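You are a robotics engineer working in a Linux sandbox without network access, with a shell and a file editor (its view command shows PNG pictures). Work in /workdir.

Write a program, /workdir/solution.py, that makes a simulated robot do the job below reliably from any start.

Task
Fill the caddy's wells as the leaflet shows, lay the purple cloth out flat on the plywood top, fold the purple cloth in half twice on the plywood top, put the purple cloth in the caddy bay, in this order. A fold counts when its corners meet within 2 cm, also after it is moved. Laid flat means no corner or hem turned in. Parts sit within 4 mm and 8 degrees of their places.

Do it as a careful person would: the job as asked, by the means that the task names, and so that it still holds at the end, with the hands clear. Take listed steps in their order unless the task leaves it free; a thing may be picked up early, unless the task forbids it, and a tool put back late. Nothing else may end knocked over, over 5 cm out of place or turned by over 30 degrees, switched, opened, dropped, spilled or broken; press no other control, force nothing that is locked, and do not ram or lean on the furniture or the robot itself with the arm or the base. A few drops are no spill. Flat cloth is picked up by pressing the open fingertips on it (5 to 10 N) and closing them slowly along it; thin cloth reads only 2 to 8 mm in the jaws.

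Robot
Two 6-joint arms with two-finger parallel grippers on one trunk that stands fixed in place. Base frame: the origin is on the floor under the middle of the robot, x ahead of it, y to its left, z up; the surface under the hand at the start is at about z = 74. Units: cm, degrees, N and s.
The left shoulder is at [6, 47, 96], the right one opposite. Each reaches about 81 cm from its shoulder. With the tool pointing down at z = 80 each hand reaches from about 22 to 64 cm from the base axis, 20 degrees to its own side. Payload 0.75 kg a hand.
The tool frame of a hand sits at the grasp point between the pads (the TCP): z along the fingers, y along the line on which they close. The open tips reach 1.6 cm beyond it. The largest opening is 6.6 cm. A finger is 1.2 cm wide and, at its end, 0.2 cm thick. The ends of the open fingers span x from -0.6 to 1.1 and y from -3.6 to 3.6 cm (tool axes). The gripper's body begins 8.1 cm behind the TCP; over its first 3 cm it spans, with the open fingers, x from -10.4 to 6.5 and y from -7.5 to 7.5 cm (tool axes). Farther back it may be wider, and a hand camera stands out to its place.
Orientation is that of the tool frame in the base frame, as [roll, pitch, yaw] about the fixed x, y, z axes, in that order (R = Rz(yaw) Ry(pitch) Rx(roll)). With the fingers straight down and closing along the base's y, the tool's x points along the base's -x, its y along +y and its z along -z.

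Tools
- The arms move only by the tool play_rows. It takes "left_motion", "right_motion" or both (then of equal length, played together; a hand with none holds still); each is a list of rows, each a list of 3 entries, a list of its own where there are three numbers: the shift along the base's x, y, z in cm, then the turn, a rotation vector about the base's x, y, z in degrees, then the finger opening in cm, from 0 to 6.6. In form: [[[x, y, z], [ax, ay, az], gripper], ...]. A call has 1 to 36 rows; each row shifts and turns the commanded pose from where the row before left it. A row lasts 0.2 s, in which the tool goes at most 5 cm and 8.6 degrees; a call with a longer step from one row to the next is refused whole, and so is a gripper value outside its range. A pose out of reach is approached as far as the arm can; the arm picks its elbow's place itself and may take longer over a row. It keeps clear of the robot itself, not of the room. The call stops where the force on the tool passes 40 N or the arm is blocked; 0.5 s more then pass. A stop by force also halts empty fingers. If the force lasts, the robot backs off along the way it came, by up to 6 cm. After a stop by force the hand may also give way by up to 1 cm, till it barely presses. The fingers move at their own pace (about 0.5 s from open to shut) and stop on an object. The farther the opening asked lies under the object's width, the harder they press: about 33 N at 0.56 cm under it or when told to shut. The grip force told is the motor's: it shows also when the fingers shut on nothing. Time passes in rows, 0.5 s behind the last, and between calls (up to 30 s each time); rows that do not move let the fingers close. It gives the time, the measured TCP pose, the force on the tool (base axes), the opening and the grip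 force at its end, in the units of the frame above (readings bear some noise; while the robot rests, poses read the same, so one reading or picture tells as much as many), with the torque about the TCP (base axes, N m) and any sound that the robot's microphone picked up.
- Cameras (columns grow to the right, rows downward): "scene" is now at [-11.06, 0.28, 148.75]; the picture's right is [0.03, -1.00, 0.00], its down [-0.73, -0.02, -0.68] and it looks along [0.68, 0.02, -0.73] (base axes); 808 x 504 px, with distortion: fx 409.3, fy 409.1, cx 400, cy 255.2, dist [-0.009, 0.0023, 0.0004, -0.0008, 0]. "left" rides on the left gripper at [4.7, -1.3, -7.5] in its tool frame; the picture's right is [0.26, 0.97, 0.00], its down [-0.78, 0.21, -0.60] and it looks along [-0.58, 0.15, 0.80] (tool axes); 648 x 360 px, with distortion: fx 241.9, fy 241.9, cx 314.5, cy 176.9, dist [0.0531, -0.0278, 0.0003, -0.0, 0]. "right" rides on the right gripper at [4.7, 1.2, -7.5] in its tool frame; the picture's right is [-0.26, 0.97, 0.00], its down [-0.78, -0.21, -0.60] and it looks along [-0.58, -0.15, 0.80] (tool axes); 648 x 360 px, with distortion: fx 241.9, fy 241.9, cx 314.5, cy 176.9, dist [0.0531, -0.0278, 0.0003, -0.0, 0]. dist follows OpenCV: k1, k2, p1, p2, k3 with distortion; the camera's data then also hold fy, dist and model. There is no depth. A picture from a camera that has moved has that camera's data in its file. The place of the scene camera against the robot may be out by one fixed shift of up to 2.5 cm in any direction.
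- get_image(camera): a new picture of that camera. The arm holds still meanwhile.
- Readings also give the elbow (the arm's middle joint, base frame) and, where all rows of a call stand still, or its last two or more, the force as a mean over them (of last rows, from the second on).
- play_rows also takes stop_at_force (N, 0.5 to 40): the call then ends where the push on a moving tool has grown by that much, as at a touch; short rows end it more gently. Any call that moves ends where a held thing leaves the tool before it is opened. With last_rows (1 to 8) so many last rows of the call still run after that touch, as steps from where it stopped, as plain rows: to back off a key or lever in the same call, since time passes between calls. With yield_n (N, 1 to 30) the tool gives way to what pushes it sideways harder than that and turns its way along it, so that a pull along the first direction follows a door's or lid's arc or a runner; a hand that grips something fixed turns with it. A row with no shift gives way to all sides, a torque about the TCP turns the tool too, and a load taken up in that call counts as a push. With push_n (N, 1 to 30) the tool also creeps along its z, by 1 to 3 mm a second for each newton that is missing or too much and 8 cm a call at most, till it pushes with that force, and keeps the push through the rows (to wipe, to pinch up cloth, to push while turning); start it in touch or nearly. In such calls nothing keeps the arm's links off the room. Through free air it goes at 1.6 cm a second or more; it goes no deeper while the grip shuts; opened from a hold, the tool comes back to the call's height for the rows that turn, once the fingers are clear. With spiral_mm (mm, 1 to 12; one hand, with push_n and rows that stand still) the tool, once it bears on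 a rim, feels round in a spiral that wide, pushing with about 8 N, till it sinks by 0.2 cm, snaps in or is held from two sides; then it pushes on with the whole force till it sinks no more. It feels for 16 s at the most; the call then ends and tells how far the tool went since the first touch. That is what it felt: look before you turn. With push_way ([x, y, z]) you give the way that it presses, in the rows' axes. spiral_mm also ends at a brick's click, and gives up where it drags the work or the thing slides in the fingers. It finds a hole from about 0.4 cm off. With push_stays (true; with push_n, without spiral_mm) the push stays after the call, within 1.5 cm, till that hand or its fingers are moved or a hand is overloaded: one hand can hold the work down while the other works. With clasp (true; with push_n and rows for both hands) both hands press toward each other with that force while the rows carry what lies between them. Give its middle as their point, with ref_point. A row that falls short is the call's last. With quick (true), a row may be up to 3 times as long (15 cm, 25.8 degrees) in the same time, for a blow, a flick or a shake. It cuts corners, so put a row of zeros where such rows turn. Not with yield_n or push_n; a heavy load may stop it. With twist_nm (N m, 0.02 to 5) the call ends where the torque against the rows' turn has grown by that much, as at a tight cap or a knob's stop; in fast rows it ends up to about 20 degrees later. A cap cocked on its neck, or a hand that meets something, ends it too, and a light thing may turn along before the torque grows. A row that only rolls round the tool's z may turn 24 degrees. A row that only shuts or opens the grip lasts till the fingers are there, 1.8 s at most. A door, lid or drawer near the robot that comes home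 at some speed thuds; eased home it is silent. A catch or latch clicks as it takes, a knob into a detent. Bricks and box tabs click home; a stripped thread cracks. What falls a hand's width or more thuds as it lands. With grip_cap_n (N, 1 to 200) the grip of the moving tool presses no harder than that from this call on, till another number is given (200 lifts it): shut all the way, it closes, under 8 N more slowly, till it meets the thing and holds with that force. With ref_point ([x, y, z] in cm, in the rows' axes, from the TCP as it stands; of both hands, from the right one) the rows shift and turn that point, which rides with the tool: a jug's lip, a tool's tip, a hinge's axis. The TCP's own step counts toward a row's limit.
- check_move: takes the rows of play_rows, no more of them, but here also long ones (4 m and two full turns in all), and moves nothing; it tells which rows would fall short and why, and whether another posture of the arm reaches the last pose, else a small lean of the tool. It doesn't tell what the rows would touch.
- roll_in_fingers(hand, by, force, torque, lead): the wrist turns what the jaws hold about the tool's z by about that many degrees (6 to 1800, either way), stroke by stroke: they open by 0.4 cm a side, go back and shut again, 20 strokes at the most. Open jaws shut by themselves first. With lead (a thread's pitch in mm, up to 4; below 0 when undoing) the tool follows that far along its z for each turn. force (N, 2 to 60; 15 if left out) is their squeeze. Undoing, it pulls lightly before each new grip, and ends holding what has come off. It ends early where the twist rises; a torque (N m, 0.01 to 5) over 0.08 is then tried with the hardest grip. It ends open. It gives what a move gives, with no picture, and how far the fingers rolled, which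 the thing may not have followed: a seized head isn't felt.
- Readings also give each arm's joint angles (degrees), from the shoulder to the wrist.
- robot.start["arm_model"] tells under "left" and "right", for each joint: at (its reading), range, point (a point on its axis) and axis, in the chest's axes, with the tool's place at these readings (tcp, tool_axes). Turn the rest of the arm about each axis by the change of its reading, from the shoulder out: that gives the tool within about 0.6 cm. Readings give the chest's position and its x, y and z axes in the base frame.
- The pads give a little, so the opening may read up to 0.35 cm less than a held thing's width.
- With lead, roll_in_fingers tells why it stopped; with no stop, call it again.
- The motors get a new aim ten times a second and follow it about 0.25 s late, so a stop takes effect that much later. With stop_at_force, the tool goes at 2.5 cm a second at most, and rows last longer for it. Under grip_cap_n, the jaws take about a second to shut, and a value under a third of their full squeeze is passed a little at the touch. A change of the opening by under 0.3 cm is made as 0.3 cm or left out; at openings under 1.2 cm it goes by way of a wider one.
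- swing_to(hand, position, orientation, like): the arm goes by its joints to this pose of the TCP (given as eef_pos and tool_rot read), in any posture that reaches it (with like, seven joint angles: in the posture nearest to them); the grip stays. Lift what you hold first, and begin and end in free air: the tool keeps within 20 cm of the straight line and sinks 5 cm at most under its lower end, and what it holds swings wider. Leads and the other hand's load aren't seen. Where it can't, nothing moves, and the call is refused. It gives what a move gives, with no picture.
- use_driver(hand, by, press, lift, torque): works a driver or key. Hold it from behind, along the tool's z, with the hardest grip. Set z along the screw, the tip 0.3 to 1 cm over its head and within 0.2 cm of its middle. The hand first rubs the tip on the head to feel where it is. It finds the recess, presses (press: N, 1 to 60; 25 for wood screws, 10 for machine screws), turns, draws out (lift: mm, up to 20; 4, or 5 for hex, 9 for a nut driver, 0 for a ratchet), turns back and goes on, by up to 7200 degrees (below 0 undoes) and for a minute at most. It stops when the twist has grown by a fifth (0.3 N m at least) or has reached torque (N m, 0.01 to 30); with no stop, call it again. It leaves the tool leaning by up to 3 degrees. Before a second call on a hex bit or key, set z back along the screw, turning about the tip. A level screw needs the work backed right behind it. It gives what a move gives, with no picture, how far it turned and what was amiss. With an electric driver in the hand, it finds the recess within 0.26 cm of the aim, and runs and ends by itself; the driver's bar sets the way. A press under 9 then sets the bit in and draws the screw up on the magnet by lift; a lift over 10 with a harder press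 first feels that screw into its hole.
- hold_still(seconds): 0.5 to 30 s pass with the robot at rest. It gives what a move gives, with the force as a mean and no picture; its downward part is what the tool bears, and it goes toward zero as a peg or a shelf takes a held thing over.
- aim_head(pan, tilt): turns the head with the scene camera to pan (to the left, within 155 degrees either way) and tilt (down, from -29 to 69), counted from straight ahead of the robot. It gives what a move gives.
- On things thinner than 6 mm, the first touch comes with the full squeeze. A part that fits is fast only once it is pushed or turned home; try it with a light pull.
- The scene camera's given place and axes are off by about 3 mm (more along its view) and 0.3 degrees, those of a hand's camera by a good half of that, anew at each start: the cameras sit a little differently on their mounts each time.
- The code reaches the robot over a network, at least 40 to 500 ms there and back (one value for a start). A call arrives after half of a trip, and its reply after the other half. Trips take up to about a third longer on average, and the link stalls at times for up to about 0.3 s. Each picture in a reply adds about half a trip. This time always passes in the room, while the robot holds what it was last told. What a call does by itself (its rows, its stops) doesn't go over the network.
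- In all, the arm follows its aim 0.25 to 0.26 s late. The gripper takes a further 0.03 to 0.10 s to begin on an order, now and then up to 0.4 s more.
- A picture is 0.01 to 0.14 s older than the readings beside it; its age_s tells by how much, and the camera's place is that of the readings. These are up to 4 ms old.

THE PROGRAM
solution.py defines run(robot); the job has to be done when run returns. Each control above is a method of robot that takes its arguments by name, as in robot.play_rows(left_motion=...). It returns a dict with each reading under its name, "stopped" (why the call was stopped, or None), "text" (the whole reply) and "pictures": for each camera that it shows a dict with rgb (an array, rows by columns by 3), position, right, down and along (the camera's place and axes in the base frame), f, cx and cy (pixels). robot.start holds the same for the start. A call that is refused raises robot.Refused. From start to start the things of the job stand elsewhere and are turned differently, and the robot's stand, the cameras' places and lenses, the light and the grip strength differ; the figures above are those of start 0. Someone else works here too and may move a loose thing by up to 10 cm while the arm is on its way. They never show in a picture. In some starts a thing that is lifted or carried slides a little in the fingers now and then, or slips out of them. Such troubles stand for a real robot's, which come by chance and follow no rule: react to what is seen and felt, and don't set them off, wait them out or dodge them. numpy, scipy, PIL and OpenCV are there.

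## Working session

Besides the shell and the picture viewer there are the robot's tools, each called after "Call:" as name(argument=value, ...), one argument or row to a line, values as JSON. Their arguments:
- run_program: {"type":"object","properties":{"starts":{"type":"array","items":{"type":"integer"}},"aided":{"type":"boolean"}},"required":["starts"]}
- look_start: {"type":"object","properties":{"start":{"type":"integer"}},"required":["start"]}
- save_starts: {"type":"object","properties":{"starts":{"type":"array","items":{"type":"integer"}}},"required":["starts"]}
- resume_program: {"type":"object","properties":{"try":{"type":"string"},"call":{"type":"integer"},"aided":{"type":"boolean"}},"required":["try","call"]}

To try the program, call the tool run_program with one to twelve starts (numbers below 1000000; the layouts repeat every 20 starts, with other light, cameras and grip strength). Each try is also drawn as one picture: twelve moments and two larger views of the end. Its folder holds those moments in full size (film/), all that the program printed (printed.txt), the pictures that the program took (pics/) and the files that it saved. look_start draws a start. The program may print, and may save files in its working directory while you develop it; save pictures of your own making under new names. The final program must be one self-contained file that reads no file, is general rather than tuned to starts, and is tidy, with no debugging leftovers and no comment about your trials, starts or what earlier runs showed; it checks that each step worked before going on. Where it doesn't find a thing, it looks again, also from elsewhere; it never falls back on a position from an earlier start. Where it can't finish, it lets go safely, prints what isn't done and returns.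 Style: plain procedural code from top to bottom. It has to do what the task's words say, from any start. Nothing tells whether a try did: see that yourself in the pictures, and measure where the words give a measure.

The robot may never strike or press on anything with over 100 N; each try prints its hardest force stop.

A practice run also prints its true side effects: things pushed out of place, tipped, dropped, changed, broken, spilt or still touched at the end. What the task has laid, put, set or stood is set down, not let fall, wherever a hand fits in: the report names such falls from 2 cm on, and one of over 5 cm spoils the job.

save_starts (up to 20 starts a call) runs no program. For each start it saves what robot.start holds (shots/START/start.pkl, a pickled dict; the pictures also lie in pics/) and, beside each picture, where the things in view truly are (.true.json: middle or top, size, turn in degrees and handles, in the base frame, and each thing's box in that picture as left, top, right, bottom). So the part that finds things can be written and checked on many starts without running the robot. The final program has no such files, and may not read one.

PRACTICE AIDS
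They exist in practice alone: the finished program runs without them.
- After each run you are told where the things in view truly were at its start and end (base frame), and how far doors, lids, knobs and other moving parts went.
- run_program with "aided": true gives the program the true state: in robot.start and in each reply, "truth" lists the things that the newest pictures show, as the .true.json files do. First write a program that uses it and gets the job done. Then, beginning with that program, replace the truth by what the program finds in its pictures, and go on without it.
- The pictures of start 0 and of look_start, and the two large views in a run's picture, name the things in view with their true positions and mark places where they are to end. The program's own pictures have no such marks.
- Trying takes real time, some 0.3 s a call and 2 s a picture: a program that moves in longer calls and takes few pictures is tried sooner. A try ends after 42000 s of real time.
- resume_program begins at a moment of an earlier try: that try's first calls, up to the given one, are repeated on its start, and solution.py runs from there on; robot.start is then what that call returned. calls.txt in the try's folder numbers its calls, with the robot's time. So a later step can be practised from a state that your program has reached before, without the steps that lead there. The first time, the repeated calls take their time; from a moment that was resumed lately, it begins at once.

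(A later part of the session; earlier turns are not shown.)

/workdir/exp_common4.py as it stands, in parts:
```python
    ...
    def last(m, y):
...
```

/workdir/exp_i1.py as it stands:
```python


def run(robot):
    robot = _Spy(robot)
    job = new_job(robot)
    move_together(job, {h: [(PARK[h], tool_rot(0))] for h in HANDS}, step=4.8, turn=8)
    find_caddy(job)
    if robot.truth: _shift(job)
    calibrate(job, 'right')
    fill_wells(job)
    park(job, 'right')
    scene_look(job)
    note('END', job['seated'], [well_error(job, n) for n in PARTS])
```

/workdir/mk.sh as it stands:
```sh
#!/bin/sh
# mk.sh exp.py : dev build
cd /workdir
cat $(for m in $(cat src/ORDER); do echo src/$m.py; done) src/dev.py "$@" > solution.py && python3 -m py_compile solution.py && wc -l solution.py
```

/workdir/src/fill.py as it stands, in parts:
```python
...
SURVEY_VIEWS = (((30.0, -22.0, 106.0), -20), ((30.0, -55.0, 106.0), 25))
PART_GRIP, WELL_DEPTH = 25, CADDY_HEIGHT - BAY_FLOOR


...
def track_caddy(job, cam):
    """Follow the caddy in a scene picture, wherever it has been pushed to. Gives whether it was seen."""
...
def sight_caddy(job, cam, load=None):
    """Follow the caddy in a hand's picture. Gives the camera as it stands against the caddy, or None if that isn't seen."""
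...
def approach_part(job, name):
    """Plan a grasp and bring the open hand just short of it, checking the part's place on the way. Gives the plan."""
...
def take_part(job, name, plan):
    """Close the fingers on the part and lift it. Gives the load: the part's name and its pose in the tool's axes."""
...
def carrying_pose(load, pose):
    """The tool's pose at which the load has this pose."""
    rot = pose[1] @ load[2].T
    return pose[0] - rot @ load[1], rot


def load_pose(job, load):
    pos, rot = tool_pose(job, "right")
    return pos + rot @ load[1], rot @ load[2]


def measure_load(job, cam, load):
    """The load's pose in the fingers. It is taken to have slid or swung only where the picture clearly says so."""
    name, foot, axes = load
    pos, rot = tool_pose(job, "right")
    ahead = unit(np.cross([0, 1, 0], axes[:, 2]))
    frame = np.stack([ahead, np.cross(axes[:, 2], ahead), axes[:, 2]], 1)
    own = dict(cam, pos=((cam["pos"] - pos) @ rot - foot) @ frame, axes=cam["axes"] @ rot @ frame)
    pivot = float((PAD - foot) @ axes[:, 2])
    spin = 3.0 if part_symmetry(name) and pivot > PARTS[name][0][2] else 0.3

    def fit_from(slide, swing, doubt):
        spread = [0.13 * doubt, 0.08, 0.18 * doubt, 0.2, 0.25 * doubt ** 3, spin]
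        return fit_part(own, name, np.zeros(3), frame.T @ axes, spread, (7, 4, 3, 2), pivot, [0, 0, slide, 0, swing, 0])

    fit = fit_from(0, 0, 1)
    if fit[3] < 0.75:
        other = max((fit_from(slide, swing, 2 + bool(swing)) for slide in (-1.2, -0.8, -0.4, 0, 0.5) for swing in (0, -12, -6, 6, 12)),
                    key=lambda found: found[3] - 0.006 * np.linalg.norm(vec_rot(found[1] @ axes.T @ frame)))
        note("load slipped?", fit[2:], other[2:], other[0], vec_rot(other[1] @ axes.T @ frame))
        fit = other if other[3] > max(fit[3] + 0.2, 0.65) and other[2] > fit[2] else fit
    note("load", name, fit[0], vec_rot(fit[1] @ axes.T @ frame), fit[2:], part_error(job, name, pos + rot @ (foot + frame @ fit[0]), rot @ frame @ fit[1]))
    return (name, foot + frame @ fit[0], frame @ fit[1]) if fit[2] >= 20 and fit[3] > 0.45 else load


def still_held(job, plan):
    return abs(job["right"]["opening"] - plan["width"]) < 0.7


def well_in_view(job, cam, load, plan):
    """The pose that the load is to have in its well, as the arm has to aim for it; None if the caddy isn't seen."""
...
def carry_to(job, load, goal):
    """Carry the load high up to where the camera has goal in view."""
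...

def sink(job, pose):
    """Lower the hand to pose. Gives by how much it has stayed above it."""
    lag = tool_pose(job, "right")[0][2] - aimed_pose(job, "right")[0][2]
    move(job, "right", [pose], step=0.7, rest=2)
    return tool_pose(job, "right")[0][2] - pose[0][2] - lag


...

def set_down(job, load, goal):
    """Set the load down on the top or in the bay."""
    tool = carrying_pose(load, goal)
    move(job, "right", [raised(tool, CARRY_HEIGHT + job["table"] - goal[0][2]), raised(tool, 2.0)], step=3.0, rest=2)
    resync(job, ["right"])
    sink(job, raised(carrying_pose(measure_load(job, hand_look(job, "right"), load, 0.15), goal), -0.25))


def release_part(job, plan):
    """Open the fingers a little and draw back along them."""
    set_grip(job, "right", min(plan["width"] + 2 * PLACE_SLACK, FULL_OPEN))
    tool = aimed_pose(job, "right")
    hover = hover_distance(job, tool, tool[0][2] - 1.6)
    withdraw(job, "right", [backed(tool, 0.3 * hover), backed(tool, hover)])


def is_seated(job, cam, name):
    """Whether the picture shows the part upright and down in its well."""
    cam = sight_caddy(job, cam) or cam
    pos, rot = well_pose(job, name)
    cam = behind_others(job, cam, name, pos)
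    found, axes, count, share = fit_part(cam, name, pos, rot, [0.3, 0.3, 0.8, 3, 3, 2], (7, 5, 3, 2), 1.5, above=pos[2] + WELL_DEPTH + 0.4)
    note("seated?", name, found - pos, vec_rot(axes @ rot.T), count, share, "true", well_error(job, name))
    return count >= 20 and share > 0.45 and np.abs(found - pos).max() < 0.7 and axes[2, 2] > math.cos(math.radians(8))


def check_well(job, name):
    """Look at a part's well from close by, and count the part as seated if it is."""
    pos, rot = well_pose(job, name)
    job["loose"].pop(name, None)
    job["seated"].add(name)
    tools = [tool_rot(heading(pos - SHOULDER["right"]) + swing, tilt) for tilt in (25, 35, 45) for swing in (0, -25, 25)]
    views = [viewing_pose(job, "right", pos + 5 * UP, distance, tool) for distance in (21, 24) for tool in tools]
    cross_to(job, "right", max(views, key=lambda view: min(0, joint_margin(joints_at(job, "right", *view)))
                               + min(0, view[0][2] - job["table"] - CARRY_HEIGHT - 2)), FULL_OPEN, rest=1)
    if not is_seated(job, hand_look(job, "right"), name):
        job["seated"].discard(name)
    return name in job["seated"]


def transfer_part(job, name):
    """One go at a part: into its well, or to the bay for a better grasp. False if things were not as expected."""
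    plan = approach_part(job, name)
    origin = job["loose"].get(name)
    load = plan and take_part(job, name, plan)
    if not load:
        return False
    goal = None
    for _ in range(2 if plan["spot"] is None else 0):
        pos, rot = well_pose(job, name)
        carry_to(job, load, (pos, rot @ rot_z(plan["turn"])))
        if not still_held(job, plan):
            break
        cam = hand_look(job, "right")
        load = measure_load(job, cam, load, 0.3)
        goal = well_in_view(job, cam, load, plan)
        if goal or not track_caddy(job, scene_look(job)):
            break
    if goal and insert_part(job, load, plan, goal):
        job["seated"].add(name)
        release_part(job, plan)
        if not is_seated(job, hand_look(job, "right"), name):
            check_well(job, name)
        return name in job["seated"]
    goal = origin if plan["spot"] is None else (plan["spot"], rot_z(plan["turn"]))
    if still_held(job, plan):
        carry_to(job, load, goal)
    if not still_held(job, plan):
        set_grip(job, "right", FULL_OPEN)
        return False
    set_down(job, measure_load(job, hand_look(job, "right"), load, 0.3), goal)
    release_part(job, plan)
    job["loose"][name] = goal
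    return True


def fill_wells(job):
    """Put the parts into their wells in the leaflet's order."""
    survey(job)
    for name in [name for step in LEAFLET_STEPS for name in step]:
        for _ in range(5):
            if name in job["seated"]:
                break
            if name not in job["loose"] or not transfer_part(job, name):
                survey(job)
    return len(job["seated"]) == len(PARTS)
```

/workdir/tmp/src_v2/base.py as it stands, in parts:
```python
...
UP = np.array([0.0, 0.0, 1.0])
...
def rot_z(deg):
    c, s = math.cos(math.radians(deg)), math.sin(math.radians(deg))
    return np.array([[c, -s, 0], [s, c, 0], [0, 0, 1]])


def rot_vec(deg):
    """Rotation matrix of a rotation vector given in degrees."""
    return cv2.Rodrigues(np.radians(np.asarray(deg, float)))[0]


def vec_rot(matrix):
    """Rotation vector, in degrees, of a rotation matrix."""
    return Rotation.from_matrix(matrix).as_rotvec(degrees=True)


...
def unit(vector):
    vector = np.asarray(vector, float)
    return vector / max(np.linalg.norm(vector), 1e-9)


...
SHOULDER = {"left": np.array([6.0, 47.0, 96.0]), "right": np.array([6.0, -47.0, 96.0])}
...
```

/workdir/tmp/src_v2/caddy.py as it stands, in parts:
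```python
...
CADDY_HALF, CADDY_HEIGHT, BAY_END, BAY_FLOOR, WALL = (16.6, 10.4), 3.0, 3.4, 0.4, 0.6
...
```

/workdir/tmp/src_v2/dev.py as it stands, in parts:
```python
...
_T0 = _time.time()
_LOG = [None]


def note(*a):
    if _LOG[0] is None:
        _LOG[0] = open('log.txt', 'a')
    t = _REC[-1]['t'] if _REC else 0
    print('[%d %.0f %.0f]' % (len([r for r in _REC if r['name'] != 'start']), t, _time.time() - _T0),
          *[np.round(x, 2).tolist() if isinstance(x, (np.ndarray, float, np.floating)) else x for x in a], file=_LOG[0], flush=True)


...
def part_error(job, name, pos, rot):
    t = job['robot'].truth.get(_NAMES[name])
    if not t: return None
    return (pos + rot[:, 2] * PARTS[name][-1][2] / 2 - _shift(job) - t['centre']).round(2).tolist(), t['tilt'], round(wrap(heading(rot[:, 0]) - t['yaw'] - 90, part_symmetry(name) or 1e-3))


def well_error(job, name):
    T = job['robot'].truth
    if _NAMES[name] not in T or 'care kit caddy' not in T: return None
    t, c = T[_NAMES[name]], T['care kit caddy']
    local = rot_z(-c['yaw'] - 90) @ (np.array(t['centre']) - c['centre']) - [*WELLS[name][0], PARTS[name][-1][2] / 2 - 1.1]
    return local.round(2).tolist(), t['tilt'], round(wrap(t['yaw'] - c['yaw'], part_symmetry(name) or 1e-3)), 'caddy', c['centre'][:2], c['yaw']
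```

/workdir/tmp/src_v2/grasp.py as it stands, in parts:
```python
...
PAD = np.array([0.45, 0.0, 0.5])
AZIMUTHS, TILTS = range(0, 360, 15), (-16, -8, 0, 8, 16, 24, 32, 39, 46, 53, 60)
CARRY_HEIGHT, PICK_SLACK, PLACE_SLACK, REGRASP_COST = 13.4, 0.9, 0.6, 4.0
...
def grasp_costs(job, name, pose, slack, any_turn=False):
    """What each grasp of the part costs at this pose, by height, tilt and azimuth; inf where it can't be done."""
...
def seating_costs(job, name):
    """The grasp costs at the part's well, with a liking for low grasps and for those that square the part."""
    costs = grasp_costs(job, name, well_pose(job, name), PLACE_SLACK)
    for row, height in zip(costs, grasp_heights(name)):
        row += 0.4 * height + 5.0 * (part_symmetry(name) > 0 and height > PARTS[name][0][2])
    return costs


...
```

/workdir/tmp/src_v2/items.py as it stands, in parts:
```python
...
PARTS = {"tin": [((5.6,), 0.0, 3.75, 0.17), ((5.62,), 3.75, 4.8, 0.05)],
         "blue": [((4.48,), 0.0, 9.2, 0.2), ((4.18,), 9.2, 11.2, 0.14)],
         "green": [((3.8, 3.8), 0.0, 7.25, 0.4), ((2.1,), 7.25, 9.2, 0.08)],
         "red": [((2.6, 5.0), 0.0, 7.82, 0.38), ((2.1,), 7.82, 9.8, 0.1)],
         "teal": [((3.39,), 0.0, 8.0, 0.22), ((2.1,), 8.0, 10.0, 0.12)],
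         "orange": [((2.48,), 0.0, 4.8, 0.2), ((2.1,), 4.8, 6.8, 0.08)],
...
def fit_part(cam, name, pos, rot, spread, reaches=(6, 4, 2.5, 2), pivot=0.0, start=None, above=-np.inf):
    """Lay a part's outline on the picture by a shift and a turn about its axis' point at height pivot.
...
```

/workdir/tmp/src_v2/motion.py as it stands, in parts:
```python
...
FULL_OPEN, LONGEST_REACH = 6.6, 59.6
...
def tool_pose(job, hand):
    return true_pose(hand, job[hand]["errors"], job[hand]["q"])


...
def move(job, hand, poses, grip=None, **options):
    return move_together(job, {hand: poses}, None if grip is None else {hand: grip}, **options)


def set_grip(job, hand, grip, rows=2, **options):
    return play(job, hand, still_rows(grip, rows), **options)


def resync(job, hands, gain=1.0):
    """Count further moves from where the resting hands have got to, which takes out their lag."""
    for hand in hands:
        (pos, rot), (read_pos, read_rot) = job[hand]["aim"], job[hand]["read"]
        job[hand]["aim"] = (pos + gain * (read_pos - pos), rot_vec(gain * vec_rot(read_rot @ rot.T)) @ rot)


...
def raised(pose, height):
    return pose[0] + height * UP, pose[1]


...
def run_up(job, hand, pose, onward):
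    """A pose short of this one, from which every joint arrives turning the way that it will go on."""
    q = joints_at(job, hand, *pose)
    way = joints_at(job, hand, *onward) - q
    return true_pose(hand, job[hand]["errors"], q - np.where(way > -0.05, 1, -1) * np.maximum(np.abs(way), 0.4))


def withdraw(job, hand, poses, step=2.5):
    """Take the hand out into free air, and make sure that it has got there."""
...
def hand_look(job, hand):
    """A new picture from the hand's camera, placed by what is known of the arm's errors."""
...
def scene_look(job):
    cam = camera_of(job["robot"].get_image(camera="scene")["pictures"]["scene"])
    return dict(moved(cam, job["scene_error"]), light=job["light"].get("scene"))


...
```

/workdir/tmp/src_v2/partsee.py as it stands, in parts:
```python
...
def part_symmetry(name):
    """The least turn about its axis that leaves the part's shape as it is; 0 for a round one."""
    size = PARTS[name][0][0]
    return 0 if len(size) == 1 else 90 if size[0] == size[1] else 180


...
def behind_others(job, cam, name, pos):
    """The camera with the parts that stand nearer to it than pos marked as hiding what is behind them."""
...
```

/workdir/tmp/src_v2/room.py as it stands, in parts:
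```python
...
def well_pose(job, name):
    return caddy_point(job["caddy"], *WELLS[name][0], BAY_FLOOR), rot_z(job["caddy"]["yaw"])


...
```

View /workdir/tmp/a.png

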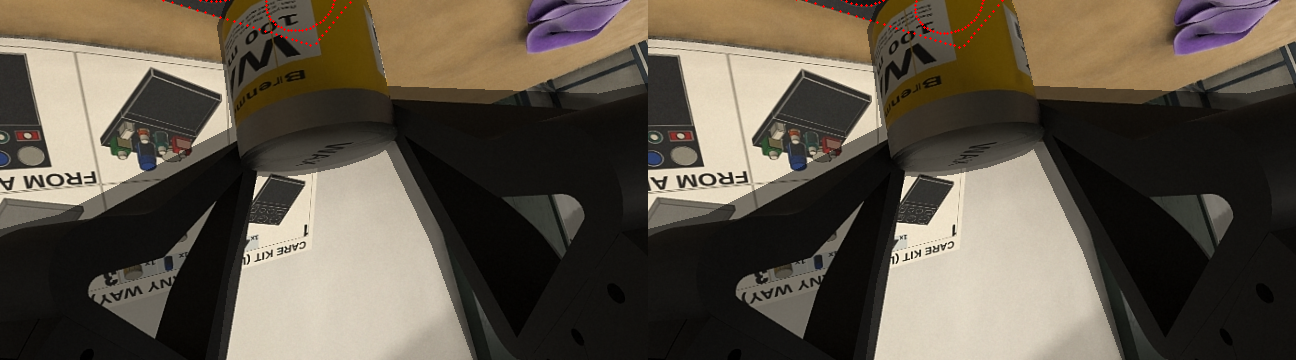

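```bash
cd /workdir; python3 - <<'E'
s=open('src/fill.py').read()
a=s.index('def measure_load');b=s.index('def still_held')
s=s[:a]+'''def measure_load(job, cam, load, knocked=False):
    """The load's pose in the fingers. It is taken to have slid, or swung after a knock, only where the picture clearly says so."""
    name, foot, axes = load
    pos, rot = tool_pose(job, "right")
    ahead = unit(np.cross([0, 1, 0], axes[:, 2]))
    frame = np.stack([ahead, np.cross(axes[:, 2], ahead), axes[:, 2]], 1)
    own = dict(cam, pos=((cam["pos"] - pos) @ rot - foot) @ frame, axes=cam["axes"] @ rot @ frame)
    pivot = float((PAD - foot) @ axes[:, 2])
    spin = 3.0 if part_symmetry(name) and pivot > PARTS[name][0][2] else 0.3

    def fit_from(slide, swing, doubt):
        spread = [0.13 * doubt, 0.1, 0.18 * doubt, 0.2, 5.0 if swing else 0.25, spin]
        return fit_part(own, name, np.zeros(3), frame.T @ axes, spread, (7, 4, 3, 2), pivot, [0, 0, slide, 0, swing, 0])

    fit = fit_from(0, 0, 1)
    if fit[3] < 0.75:
        other = max((fit_from(slide, swing, 2.5) for slide in (-1.3, -0.9, -0.5, 0, 0.5) for swing in (0, -12, -5, 5, 12)[:1 + 4 * knocked]),
                    key=lambda found: found[3] - 0.006 * np.linalg.norm(vec_rot(found[1] @ axes.T @ frame)))
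        note("load slipped?", fit[2:], other[2:], other[0], vec_rot(other[1] @ axes.T @ frame))
        fit = other if other[3] > max(fit[3] + 0.16, 0.6) and other[2] > fit[2] else fit
    note("load", name, fit[0], vec_rot(fit[1] @ axes.T @ frame), fit[2:], part_error(job, name, pos + rot @ (foot + frame @ fit[0]), rot @ frame @ fit[1]))
    return (name, foot + frame @ fit[0], frame @ fit[1]) if fit[2] >= 20 and fit[3] > 0.45 else load


def blended(old, new, apart):
    """The mean of two sightings of a pose, or the new one if they are too far apart to be of the same."""
    if np.linalg.norm((new[0] - old[0])[:2]) > apart or abs(new[0][2] - old[0][2]) > 2 * apart:
        return new
    return (old[0] + new[0]) / 2, rot_vec(vec_rot(new[1] @ old[1].T) / 2) @ old[1]


'''+s[b:]
a=s.index('def sink');b=s.index('def set_down')
s=s[:a]+'''def sink(job, poses):
    """Lower the hand through these poses. Gives by how much it has stayed above the last."""
    move(job, "right", poses, step=0.7, rest=2)
    return tool_pose(job, "right")[0][2] - poses[-1][0][2]


def insert_part(job, load, plan, goal):
    """Bring the load over its well, line it up by the camera and lower it in, feeling round for the well if it is stopped.

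    Gives whether it is in, and the load."""
    def tool_at(height):
        return carrying_pose(load, (goal[0] + aside + height * UP, goal[1]))

    across = unit(carrying_pose(load, goal)[1][:, 1] * [1, 1, 0])
    inward = unit((SHOULDER["right"] - goal[0]) * [1, 1, 0])
    aside, misses = 0.05 * inward, 0
    way = [tool_at(CARRY_HEIGHT - BAY_FLOOR)]
    for _ in range(len(NUDGES) + 3):
        entry = tool_at(WELL_DEPTH + 1.0)
        move(job, "right", way + [run_up(job, "right", entry, raised(entry, -2))], step=3.0)
        move(job, "right", [entry], step=1.1, rest=2)
        if not still_held(job, plan):
            break
        cam = hand_look(job, "right")
        resync(job, ["right"])
        load = (load[0], *blended(load[1:], measure_load(job, cam, load, misses > 0)[1:], 0.15))
        goal = blended(goal, well_in_view(job, cam, load, plan) or goal, 0.25)
        pos, rot = load_pose(job, load)
        miss, skew = pos - goal[0] - aside - WELL_DEPTH * UP, vec_rot(rot @ goal[1].T)
        note("entry", miss, skew, "true", well_error(job, load[0]))
        way = []
        if np.linalg.norm(miss[:2]) > 0.35 or miss[2] < 0.45 or np.linalg.norm(skew[:3 if part_symmetry(load[0]) else 2]) > 2:
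            continue
        above = sink(job, [tool_at(WELL_DEPTH + 0.35), tool_at(WELL_DEPTH - 0.75)])
        note("in by 0.8?", above, job["right"]["force"], "true", well_error(job, load[0]))
        if 0.2 < above < 0.5:
            above = sink(job, [tool_at(WELL_DEPTH - 1.3)]) - 0.3
            note("in by 1.3?", above, job["right"]["force"], "true", well_error(job, load[0]))
        if above < 0.45 and still_held(job, plan):
            above = sink(job, [tool_at(0.1)])
            note("down?", above, job["right"]["force"], "true", well_error(job, load[0]))
            if above < 1.2:
                return True, load
        way, misses = [tool_at(WELL_DEPTH + 1.6)], misses + 1
        if misses == len(NUDGES):
            break
        aside = 0.05 * inward + NUDGES[misses] @ np.array([np.cross(UP, across), across])
    withdraw(job, "right", [tool_at(CARRY_HEIGHT - BAY_FLOOR)])
    return False, load


'''+s[b:]
s=s.replace('''PART_GRIP, WELL_DEPTH = 25, CADDY_HEIGHT - BAY_FLOOR
''','''PART_GRIP, WELL_DEPTH = 32, CADDY_HEIGHT - BAY_FLOOR
NUDGES = np.array([(0, 0), (0, 0), (0.22, 0), (-0.22, 0), (0, 0.2), (0, -0.2)])
''')
s=s.replace('''    sink(job, raised(carrying_pose(measure_load(job, hand_look(job, "right"), load, 0.15), goal), -0.25))''','''    sink(job, [raised(carrying_pose(measure_load(job, hand_look(job, "right"), load), goal), -0.25)])''')
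a=s.index('def is_seated');b=s.index('def check_well')
s=s[:a]+'''def is_seated(job, cam, name):
    """Whether the picture shows the part upright and down in its well."""
    fitted = sight_caddy(job, cam) or cam
    pos, rot = well_pose(job, name)
    cam = behind_others(job, dict(cam, pos=fitted["pos"], axes=fitted["axes"]), name, pos)
    count, share = fit_part(cam, name, pos, rot, [0.15, 0.15, 0.25, 1, 1, 1], (5, 3, 2), 1.5, above=pos[2] + WELL_DEPTH + 0.4)[2:]
    note("seated?", name, count, share, "true", well_error(job, name))
    return count >= 15 and share > 0.62


'''+s[b:]
a=s.index('def transfer_part');b=s.index('def fill_wells')
s=s[:a]+'''def transfer_part(job, name):
    """One go at a part: into its well, or to the bay for a better grasp. False if things were not as expected."""
    plan = approach_part(job, name)
    origin = job["loose"].get(name)
    load = plan and take_part(job, name, plan)
    if not load:
        return False
    goal = None
    for _ in range(2 if plan["spot"] is None else 0):
        pos, rot = well_pose(job, name)
        carry_to(job, load, (pos, rot @ rot_z(plan["turn"])))
        if not still_held(job, plan):
            break
        cam = hand_look(job, "right")
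        load = measure_load(job, cam, load)
        goal = well_in_view(job, cam, load, plan)
        if goal is None and track_caddy(job, scene_look(job)) and np.linalg.norm(well_pose(job, name)[0] - pos) < 0.5:
            goal = (pos, rot @ rot_z(plan["turn"]))
        if goal:
            break
    inserted, load = insert_part(job, load, plan, goal) if goal else (False, load)
    if inserted:
        job["seated"].add(name)
        release_part(job, plan)
        return is_seated(job, hand_look(job, "right"), name) or check_well(job, name)
    goal = origin if plan["spot"] is None else (plan["spot"], rot_z(plan["turn"]))
    if still_held(job, plan):
        carry_to(job, load, goal)
    if not still_held(job, plan):
        set_grip(job, "right", FULL_OPEN)
        return False
    set_down(job, measure_load(job, hand_look(job, "right"), load, plan["spot"] is None), goal)
    release_part(job, plan)
    job["loose"][name] = goal
    return True


'''+s[b:]
s=s.replace('''            if name in job["seated"]:
                break
            if name not in job["loose"]''','''            if name in job["seated"]:
                break
            if job["time"] > DEV_LIMIT: return False  # DEV
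            if name not in job["loose"]''')
open('src/fill.py','w').write(s)
s=open('src/grasp.py').read()
s=s.replace('''    """The grasp costs at the part's well, with a liking for low grasps and for those that square the part."""
    costs = grasp_costs(job, name, well_pose(job, name), PLACE_SLACK)
''','''    """The grasp costs at the part's well, with a liking for low grasps, a good view of the foot and a squared part."""
    costs = grasp_costs(job, name, well_pose(job, name), PLACE_SLACK) + 0.05 * np.maximum(0, 14 - np.array(TILTS))[:, None]
''')
open('src/grasp.py','w').write(s)
s=open('src/dev.py').read()
if 'DEV_LIMIT' not in s: s=s.replace('_LOG = [None]','_LOG = [None]\nDEV_LIMIT = 380')
open('src/dev.py','w').write(s)
E
cat fake3.py; sed -n 1,80p fake.py
```

```text
# dry run with vision results patched to succeed (exercises the fill code paths)
import sys,os,numpy as np,lib0
src=open('/workdir/fake.py').read().replace("G['run'](Fake())","")
exec(src)
s0,T=lib0.load(1)
def gi(s,camera):
    if camera=='scene':
        r=s.pics['scene'][0];getrgb(r['pictures']['scene']);return r
    p=dict(s.start['pictures'][camera]);p0,r0=G['reading'](s.start,camera);p1,r1=s.pose[camera]
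    p['position']=p1+r1@r0.T@(np.array(p['position'])-p0)
    for k in ('right','down','along'): p[k]=r1@r0.T@np.array(p[k])
    return dict(pictures={camera:p},t=s.t)
Fake.get_image=gi
W=[0]
_rep=Fake.rep
def rep(s):
    d=_rep(s)
    if s.g['right']==0: d['right_opening']=W[0]
    return d
Fake.rep=rep
def wrapf(n,post):
    f=G[n]
    def g(*a,**k): return post(f(*a,**k),*a,**k)
    G[n]=g
def sp(r,job,cams,names):
    for k,n in {v:k for k,v in G['_NAMES'].items()}.items():
        if n in names: job['loose'][n]=(G['at_height'](T[k]['centre'],74),G['rot_z'](T[k]['yaw']+90))
wrapf('search_parts',sp)
wrapf('refine_part',lambda r,job,cam,name,pos,rot,d:(pos,rot))
def cal(r,job,hand): job['light'][hand]=job['light']['scene'];return True
wrapf('calibrate',cal)
def ap(r,*a):
    if r: W[0]=r['width']
    return r
wrapf('approach_part',ap)
wrapf('is_seated',lambda r,*a:True)
wrapf('sight_caddy',lambda r,job,cam,load=None:cam);wrapf('measure_load',lambda r,job,cam,load,d:load)
G['run'](Fake())
# dry run of solution.py against a kinematic fake (replays recorded pictures): catches plain errors
import sys,os,numpy as np,lib0
from runlib import *
src=open('/workdir/solution.py').read();G={};exec(compile(src,'solution.py','exec'),G)
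R=recs('/workdir/runs/'+sys.argv[1],False);os.chdir('/tmp')
class Fake:
    class Refused(Exception): pass
    def __init__(s):
        s.start=R[0]['reply'];[getrgb(p) for p in s.start['pictures'].values()]
        s.pose={h:G['reading'](s.start,h) for h in ('left','right')};s.cmd=dict(s.pose);s.g={'left':6.6,'right':6.6};s.t=0
        s.pics={c:[r['reply'] for r in R[1:] if c in r['reply']['pictures']] for c in ('scene','left','right')}
    def rep(s):
        d=dict(t=s.t,stopped=None,text='',pictures={})
        for h,(p,r) in s.pose.items():
            d.update({h+'_eef_pos':list(p),h+'_tool_rot':list(G['Rotation'].from_matrix(r).as_euler('xyz',degrees=True)),h+'_opening':max(.2,s.g[h]),h+'_contact_force':[0,0,0],h+'_gripper_force':0})
        return d
    def play_rows(s,**k):
        for h in s.pose:
            rows=k.get(h+'_motion',[]);assert len(rows)<=36
            for a,b,g in rows:
                assert np.linalg.norm(a)<=5*(3 if k.get("quick") else 1) and np.linalg.norm(b)<=8.6*(3 if k.get("quick") else 1) and 0<=g<=6.6,(a,b,g)
                s.cmd[h]=(s.cmd[h][0]+a,G['rot_vec'](b)@s.cmd[h][1]);s.g[h]=g;s.t+=.2
                qc=G['inverse'](h,*s.cmd[h]);q=G['inverse'](h,*s.pose[h]);one=np.ones(6)
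                s.pose[h]=G['forward'](h,np.clip(q,qc-G['joint_lead'](qc,one),qc-G['joint_lead'](qc,-one)))
        return s.rep()
    def aim_head(s,**k): return s.rep()
    def hold_still(s,**k): return s.rep()
    def get_image(s,camera):
        L=s.pics[camera];r=L.pop(0) if len(L)>1 else L[0];getrgb(r['pictures'][camera]);return r
if os.path.exists('log.txt'): os.remove('log.txt')
G['run'](Fake())
```

```bash
cd /workdir; sed -i "s/lambda r,job,cam,load,d:load/lambda r,job,cam,load,*d:load/" fake3.py; ./mk.sh exp_i1.py; time python3 fake3.py 010_start1; grep -E "plan|entry|in by|down|END" /tmp/log.txt | cut -c1-170 | head -40
```

```text
1971 solution.py
[20 23 5] plan tin {'cost': 6.456046876277818, 'grasp': (4.25, 46, 315), 'turn': 75, 'spot': None} least 0.02 4.77
[32 37 6] entry [0.0, 0.0, 1.0] [0.0, -0.0, -0.0] true None
[33 38 6] in by 0.8? -0.01 [0.0, 0.0, 0.0] true None
[34 39 6] down? -0.0 [0.0, 0.0, 0.0] true None
[37 41 7] plan blue {'cost': 4.244590609101853, 'grasp': (6.3999999999999995, 39, 75), 'turn': 315, 'spot': None} least 0.52 3.37
[49 52 7] entry [0.0, 0.0, 0.98] [-0.01, 0.01, -0.0] true None
[50 54 7] in by 0.8? -0.0 [0.0, 0.0, 0.0] true None
[51 55 7] down? -0.0 [0.0, 0.0, 0.0] true None
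[54 57 8] plan green {'cost': 8.661431784246236, 'grasp': (4.3999999999999995, 46, 0), 'turn': 0, 'spot': None} least 0.04 6.15
[66 69 9] entry [0.0, 0.0, 1.0] [0.0, -0.0, 0.0] true None
[67 70 9] in by 0.8? -0.01 [0.0, 0.0, 0.0] true None
[68 72 9] down? -0.0 [0.0, 0.0, 0.0] true None
[71 74 12] plan red {'cost': 9.834143682559688, 'grasp': (9.25, 0, 15), 'turn': 15, 'spot': array([45.23392952, -9.17412317, 74.4       ])} least 0.0 4.07
[85 87 13] plan red {'cost': 5.666152067878347, 'grasp': (6.82, 46, 0), 'turn': 0, 'spot': None} least 0.01 4.07
[97 98 14] entry [0.0, 0.0, 1.0] [0.0, -0.0, -0.0] true None
[98 99 14] in by 0.8? -0.0 [0.0, 0.0, 0.0] true None
[99 100 14] down? -0.0 [0.0, 0.0, 0.0] true None
[102 102 16] plan teal {'cost': 4.115314199722807, 'grasp': (5.2, 24, 0), 'turn': 60, 'spot': None} least 0.04 2.97
[114 115 17] entry [0.0, 0.0, 1.0] [0.0, -0.0, -0.0] true None
[115 117 17] in by 0.8? -0.0 [0.0, 0.0, 0.0] true None
[116 118 17] down? -0.0 [0.0, 0.0, 0.0] true None
[119 120 17] plan white {'cost': 7.4647482869645945, 'grasp': (4.8, 24, 90), 'turn': 0, 'spot': None} least 0.57 2.46
[131 131 18] entry [-0.0, -0.0, 0.98] [-0.01, 0.02, -0.0] true None
[132 133 18] in by 0.8? -0.0 [0.0, 0.0, 0.0] true None
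[133 134 18] down? -0.0 [0.0, 0.0, 0.0] true None
[136 136 19] plan orange {'cost': 3.7805976585896586, 'grasp': (6.25, 16, 45), 'turn': 0, 'spot': None} least 0.0 3.21
[148 147 20] entry [0.0, -0.0, 1.0] [-0.0, 0.0, -0.0] true None
[149 148 20] in by 0.8? -0.0 [0.0, 0.0, 0.0] true None
[150 149 20] down? -0.0 [0.0, 0.0, 0.0] true None
[155 155 20] END {'teal', 'orange', 'white', 'red', 'tin', 'green', 'blue'} [None, None, None, None, None, None, None]
real	0m20.468s
user	0m21.270s
sys	0m0.316s
```

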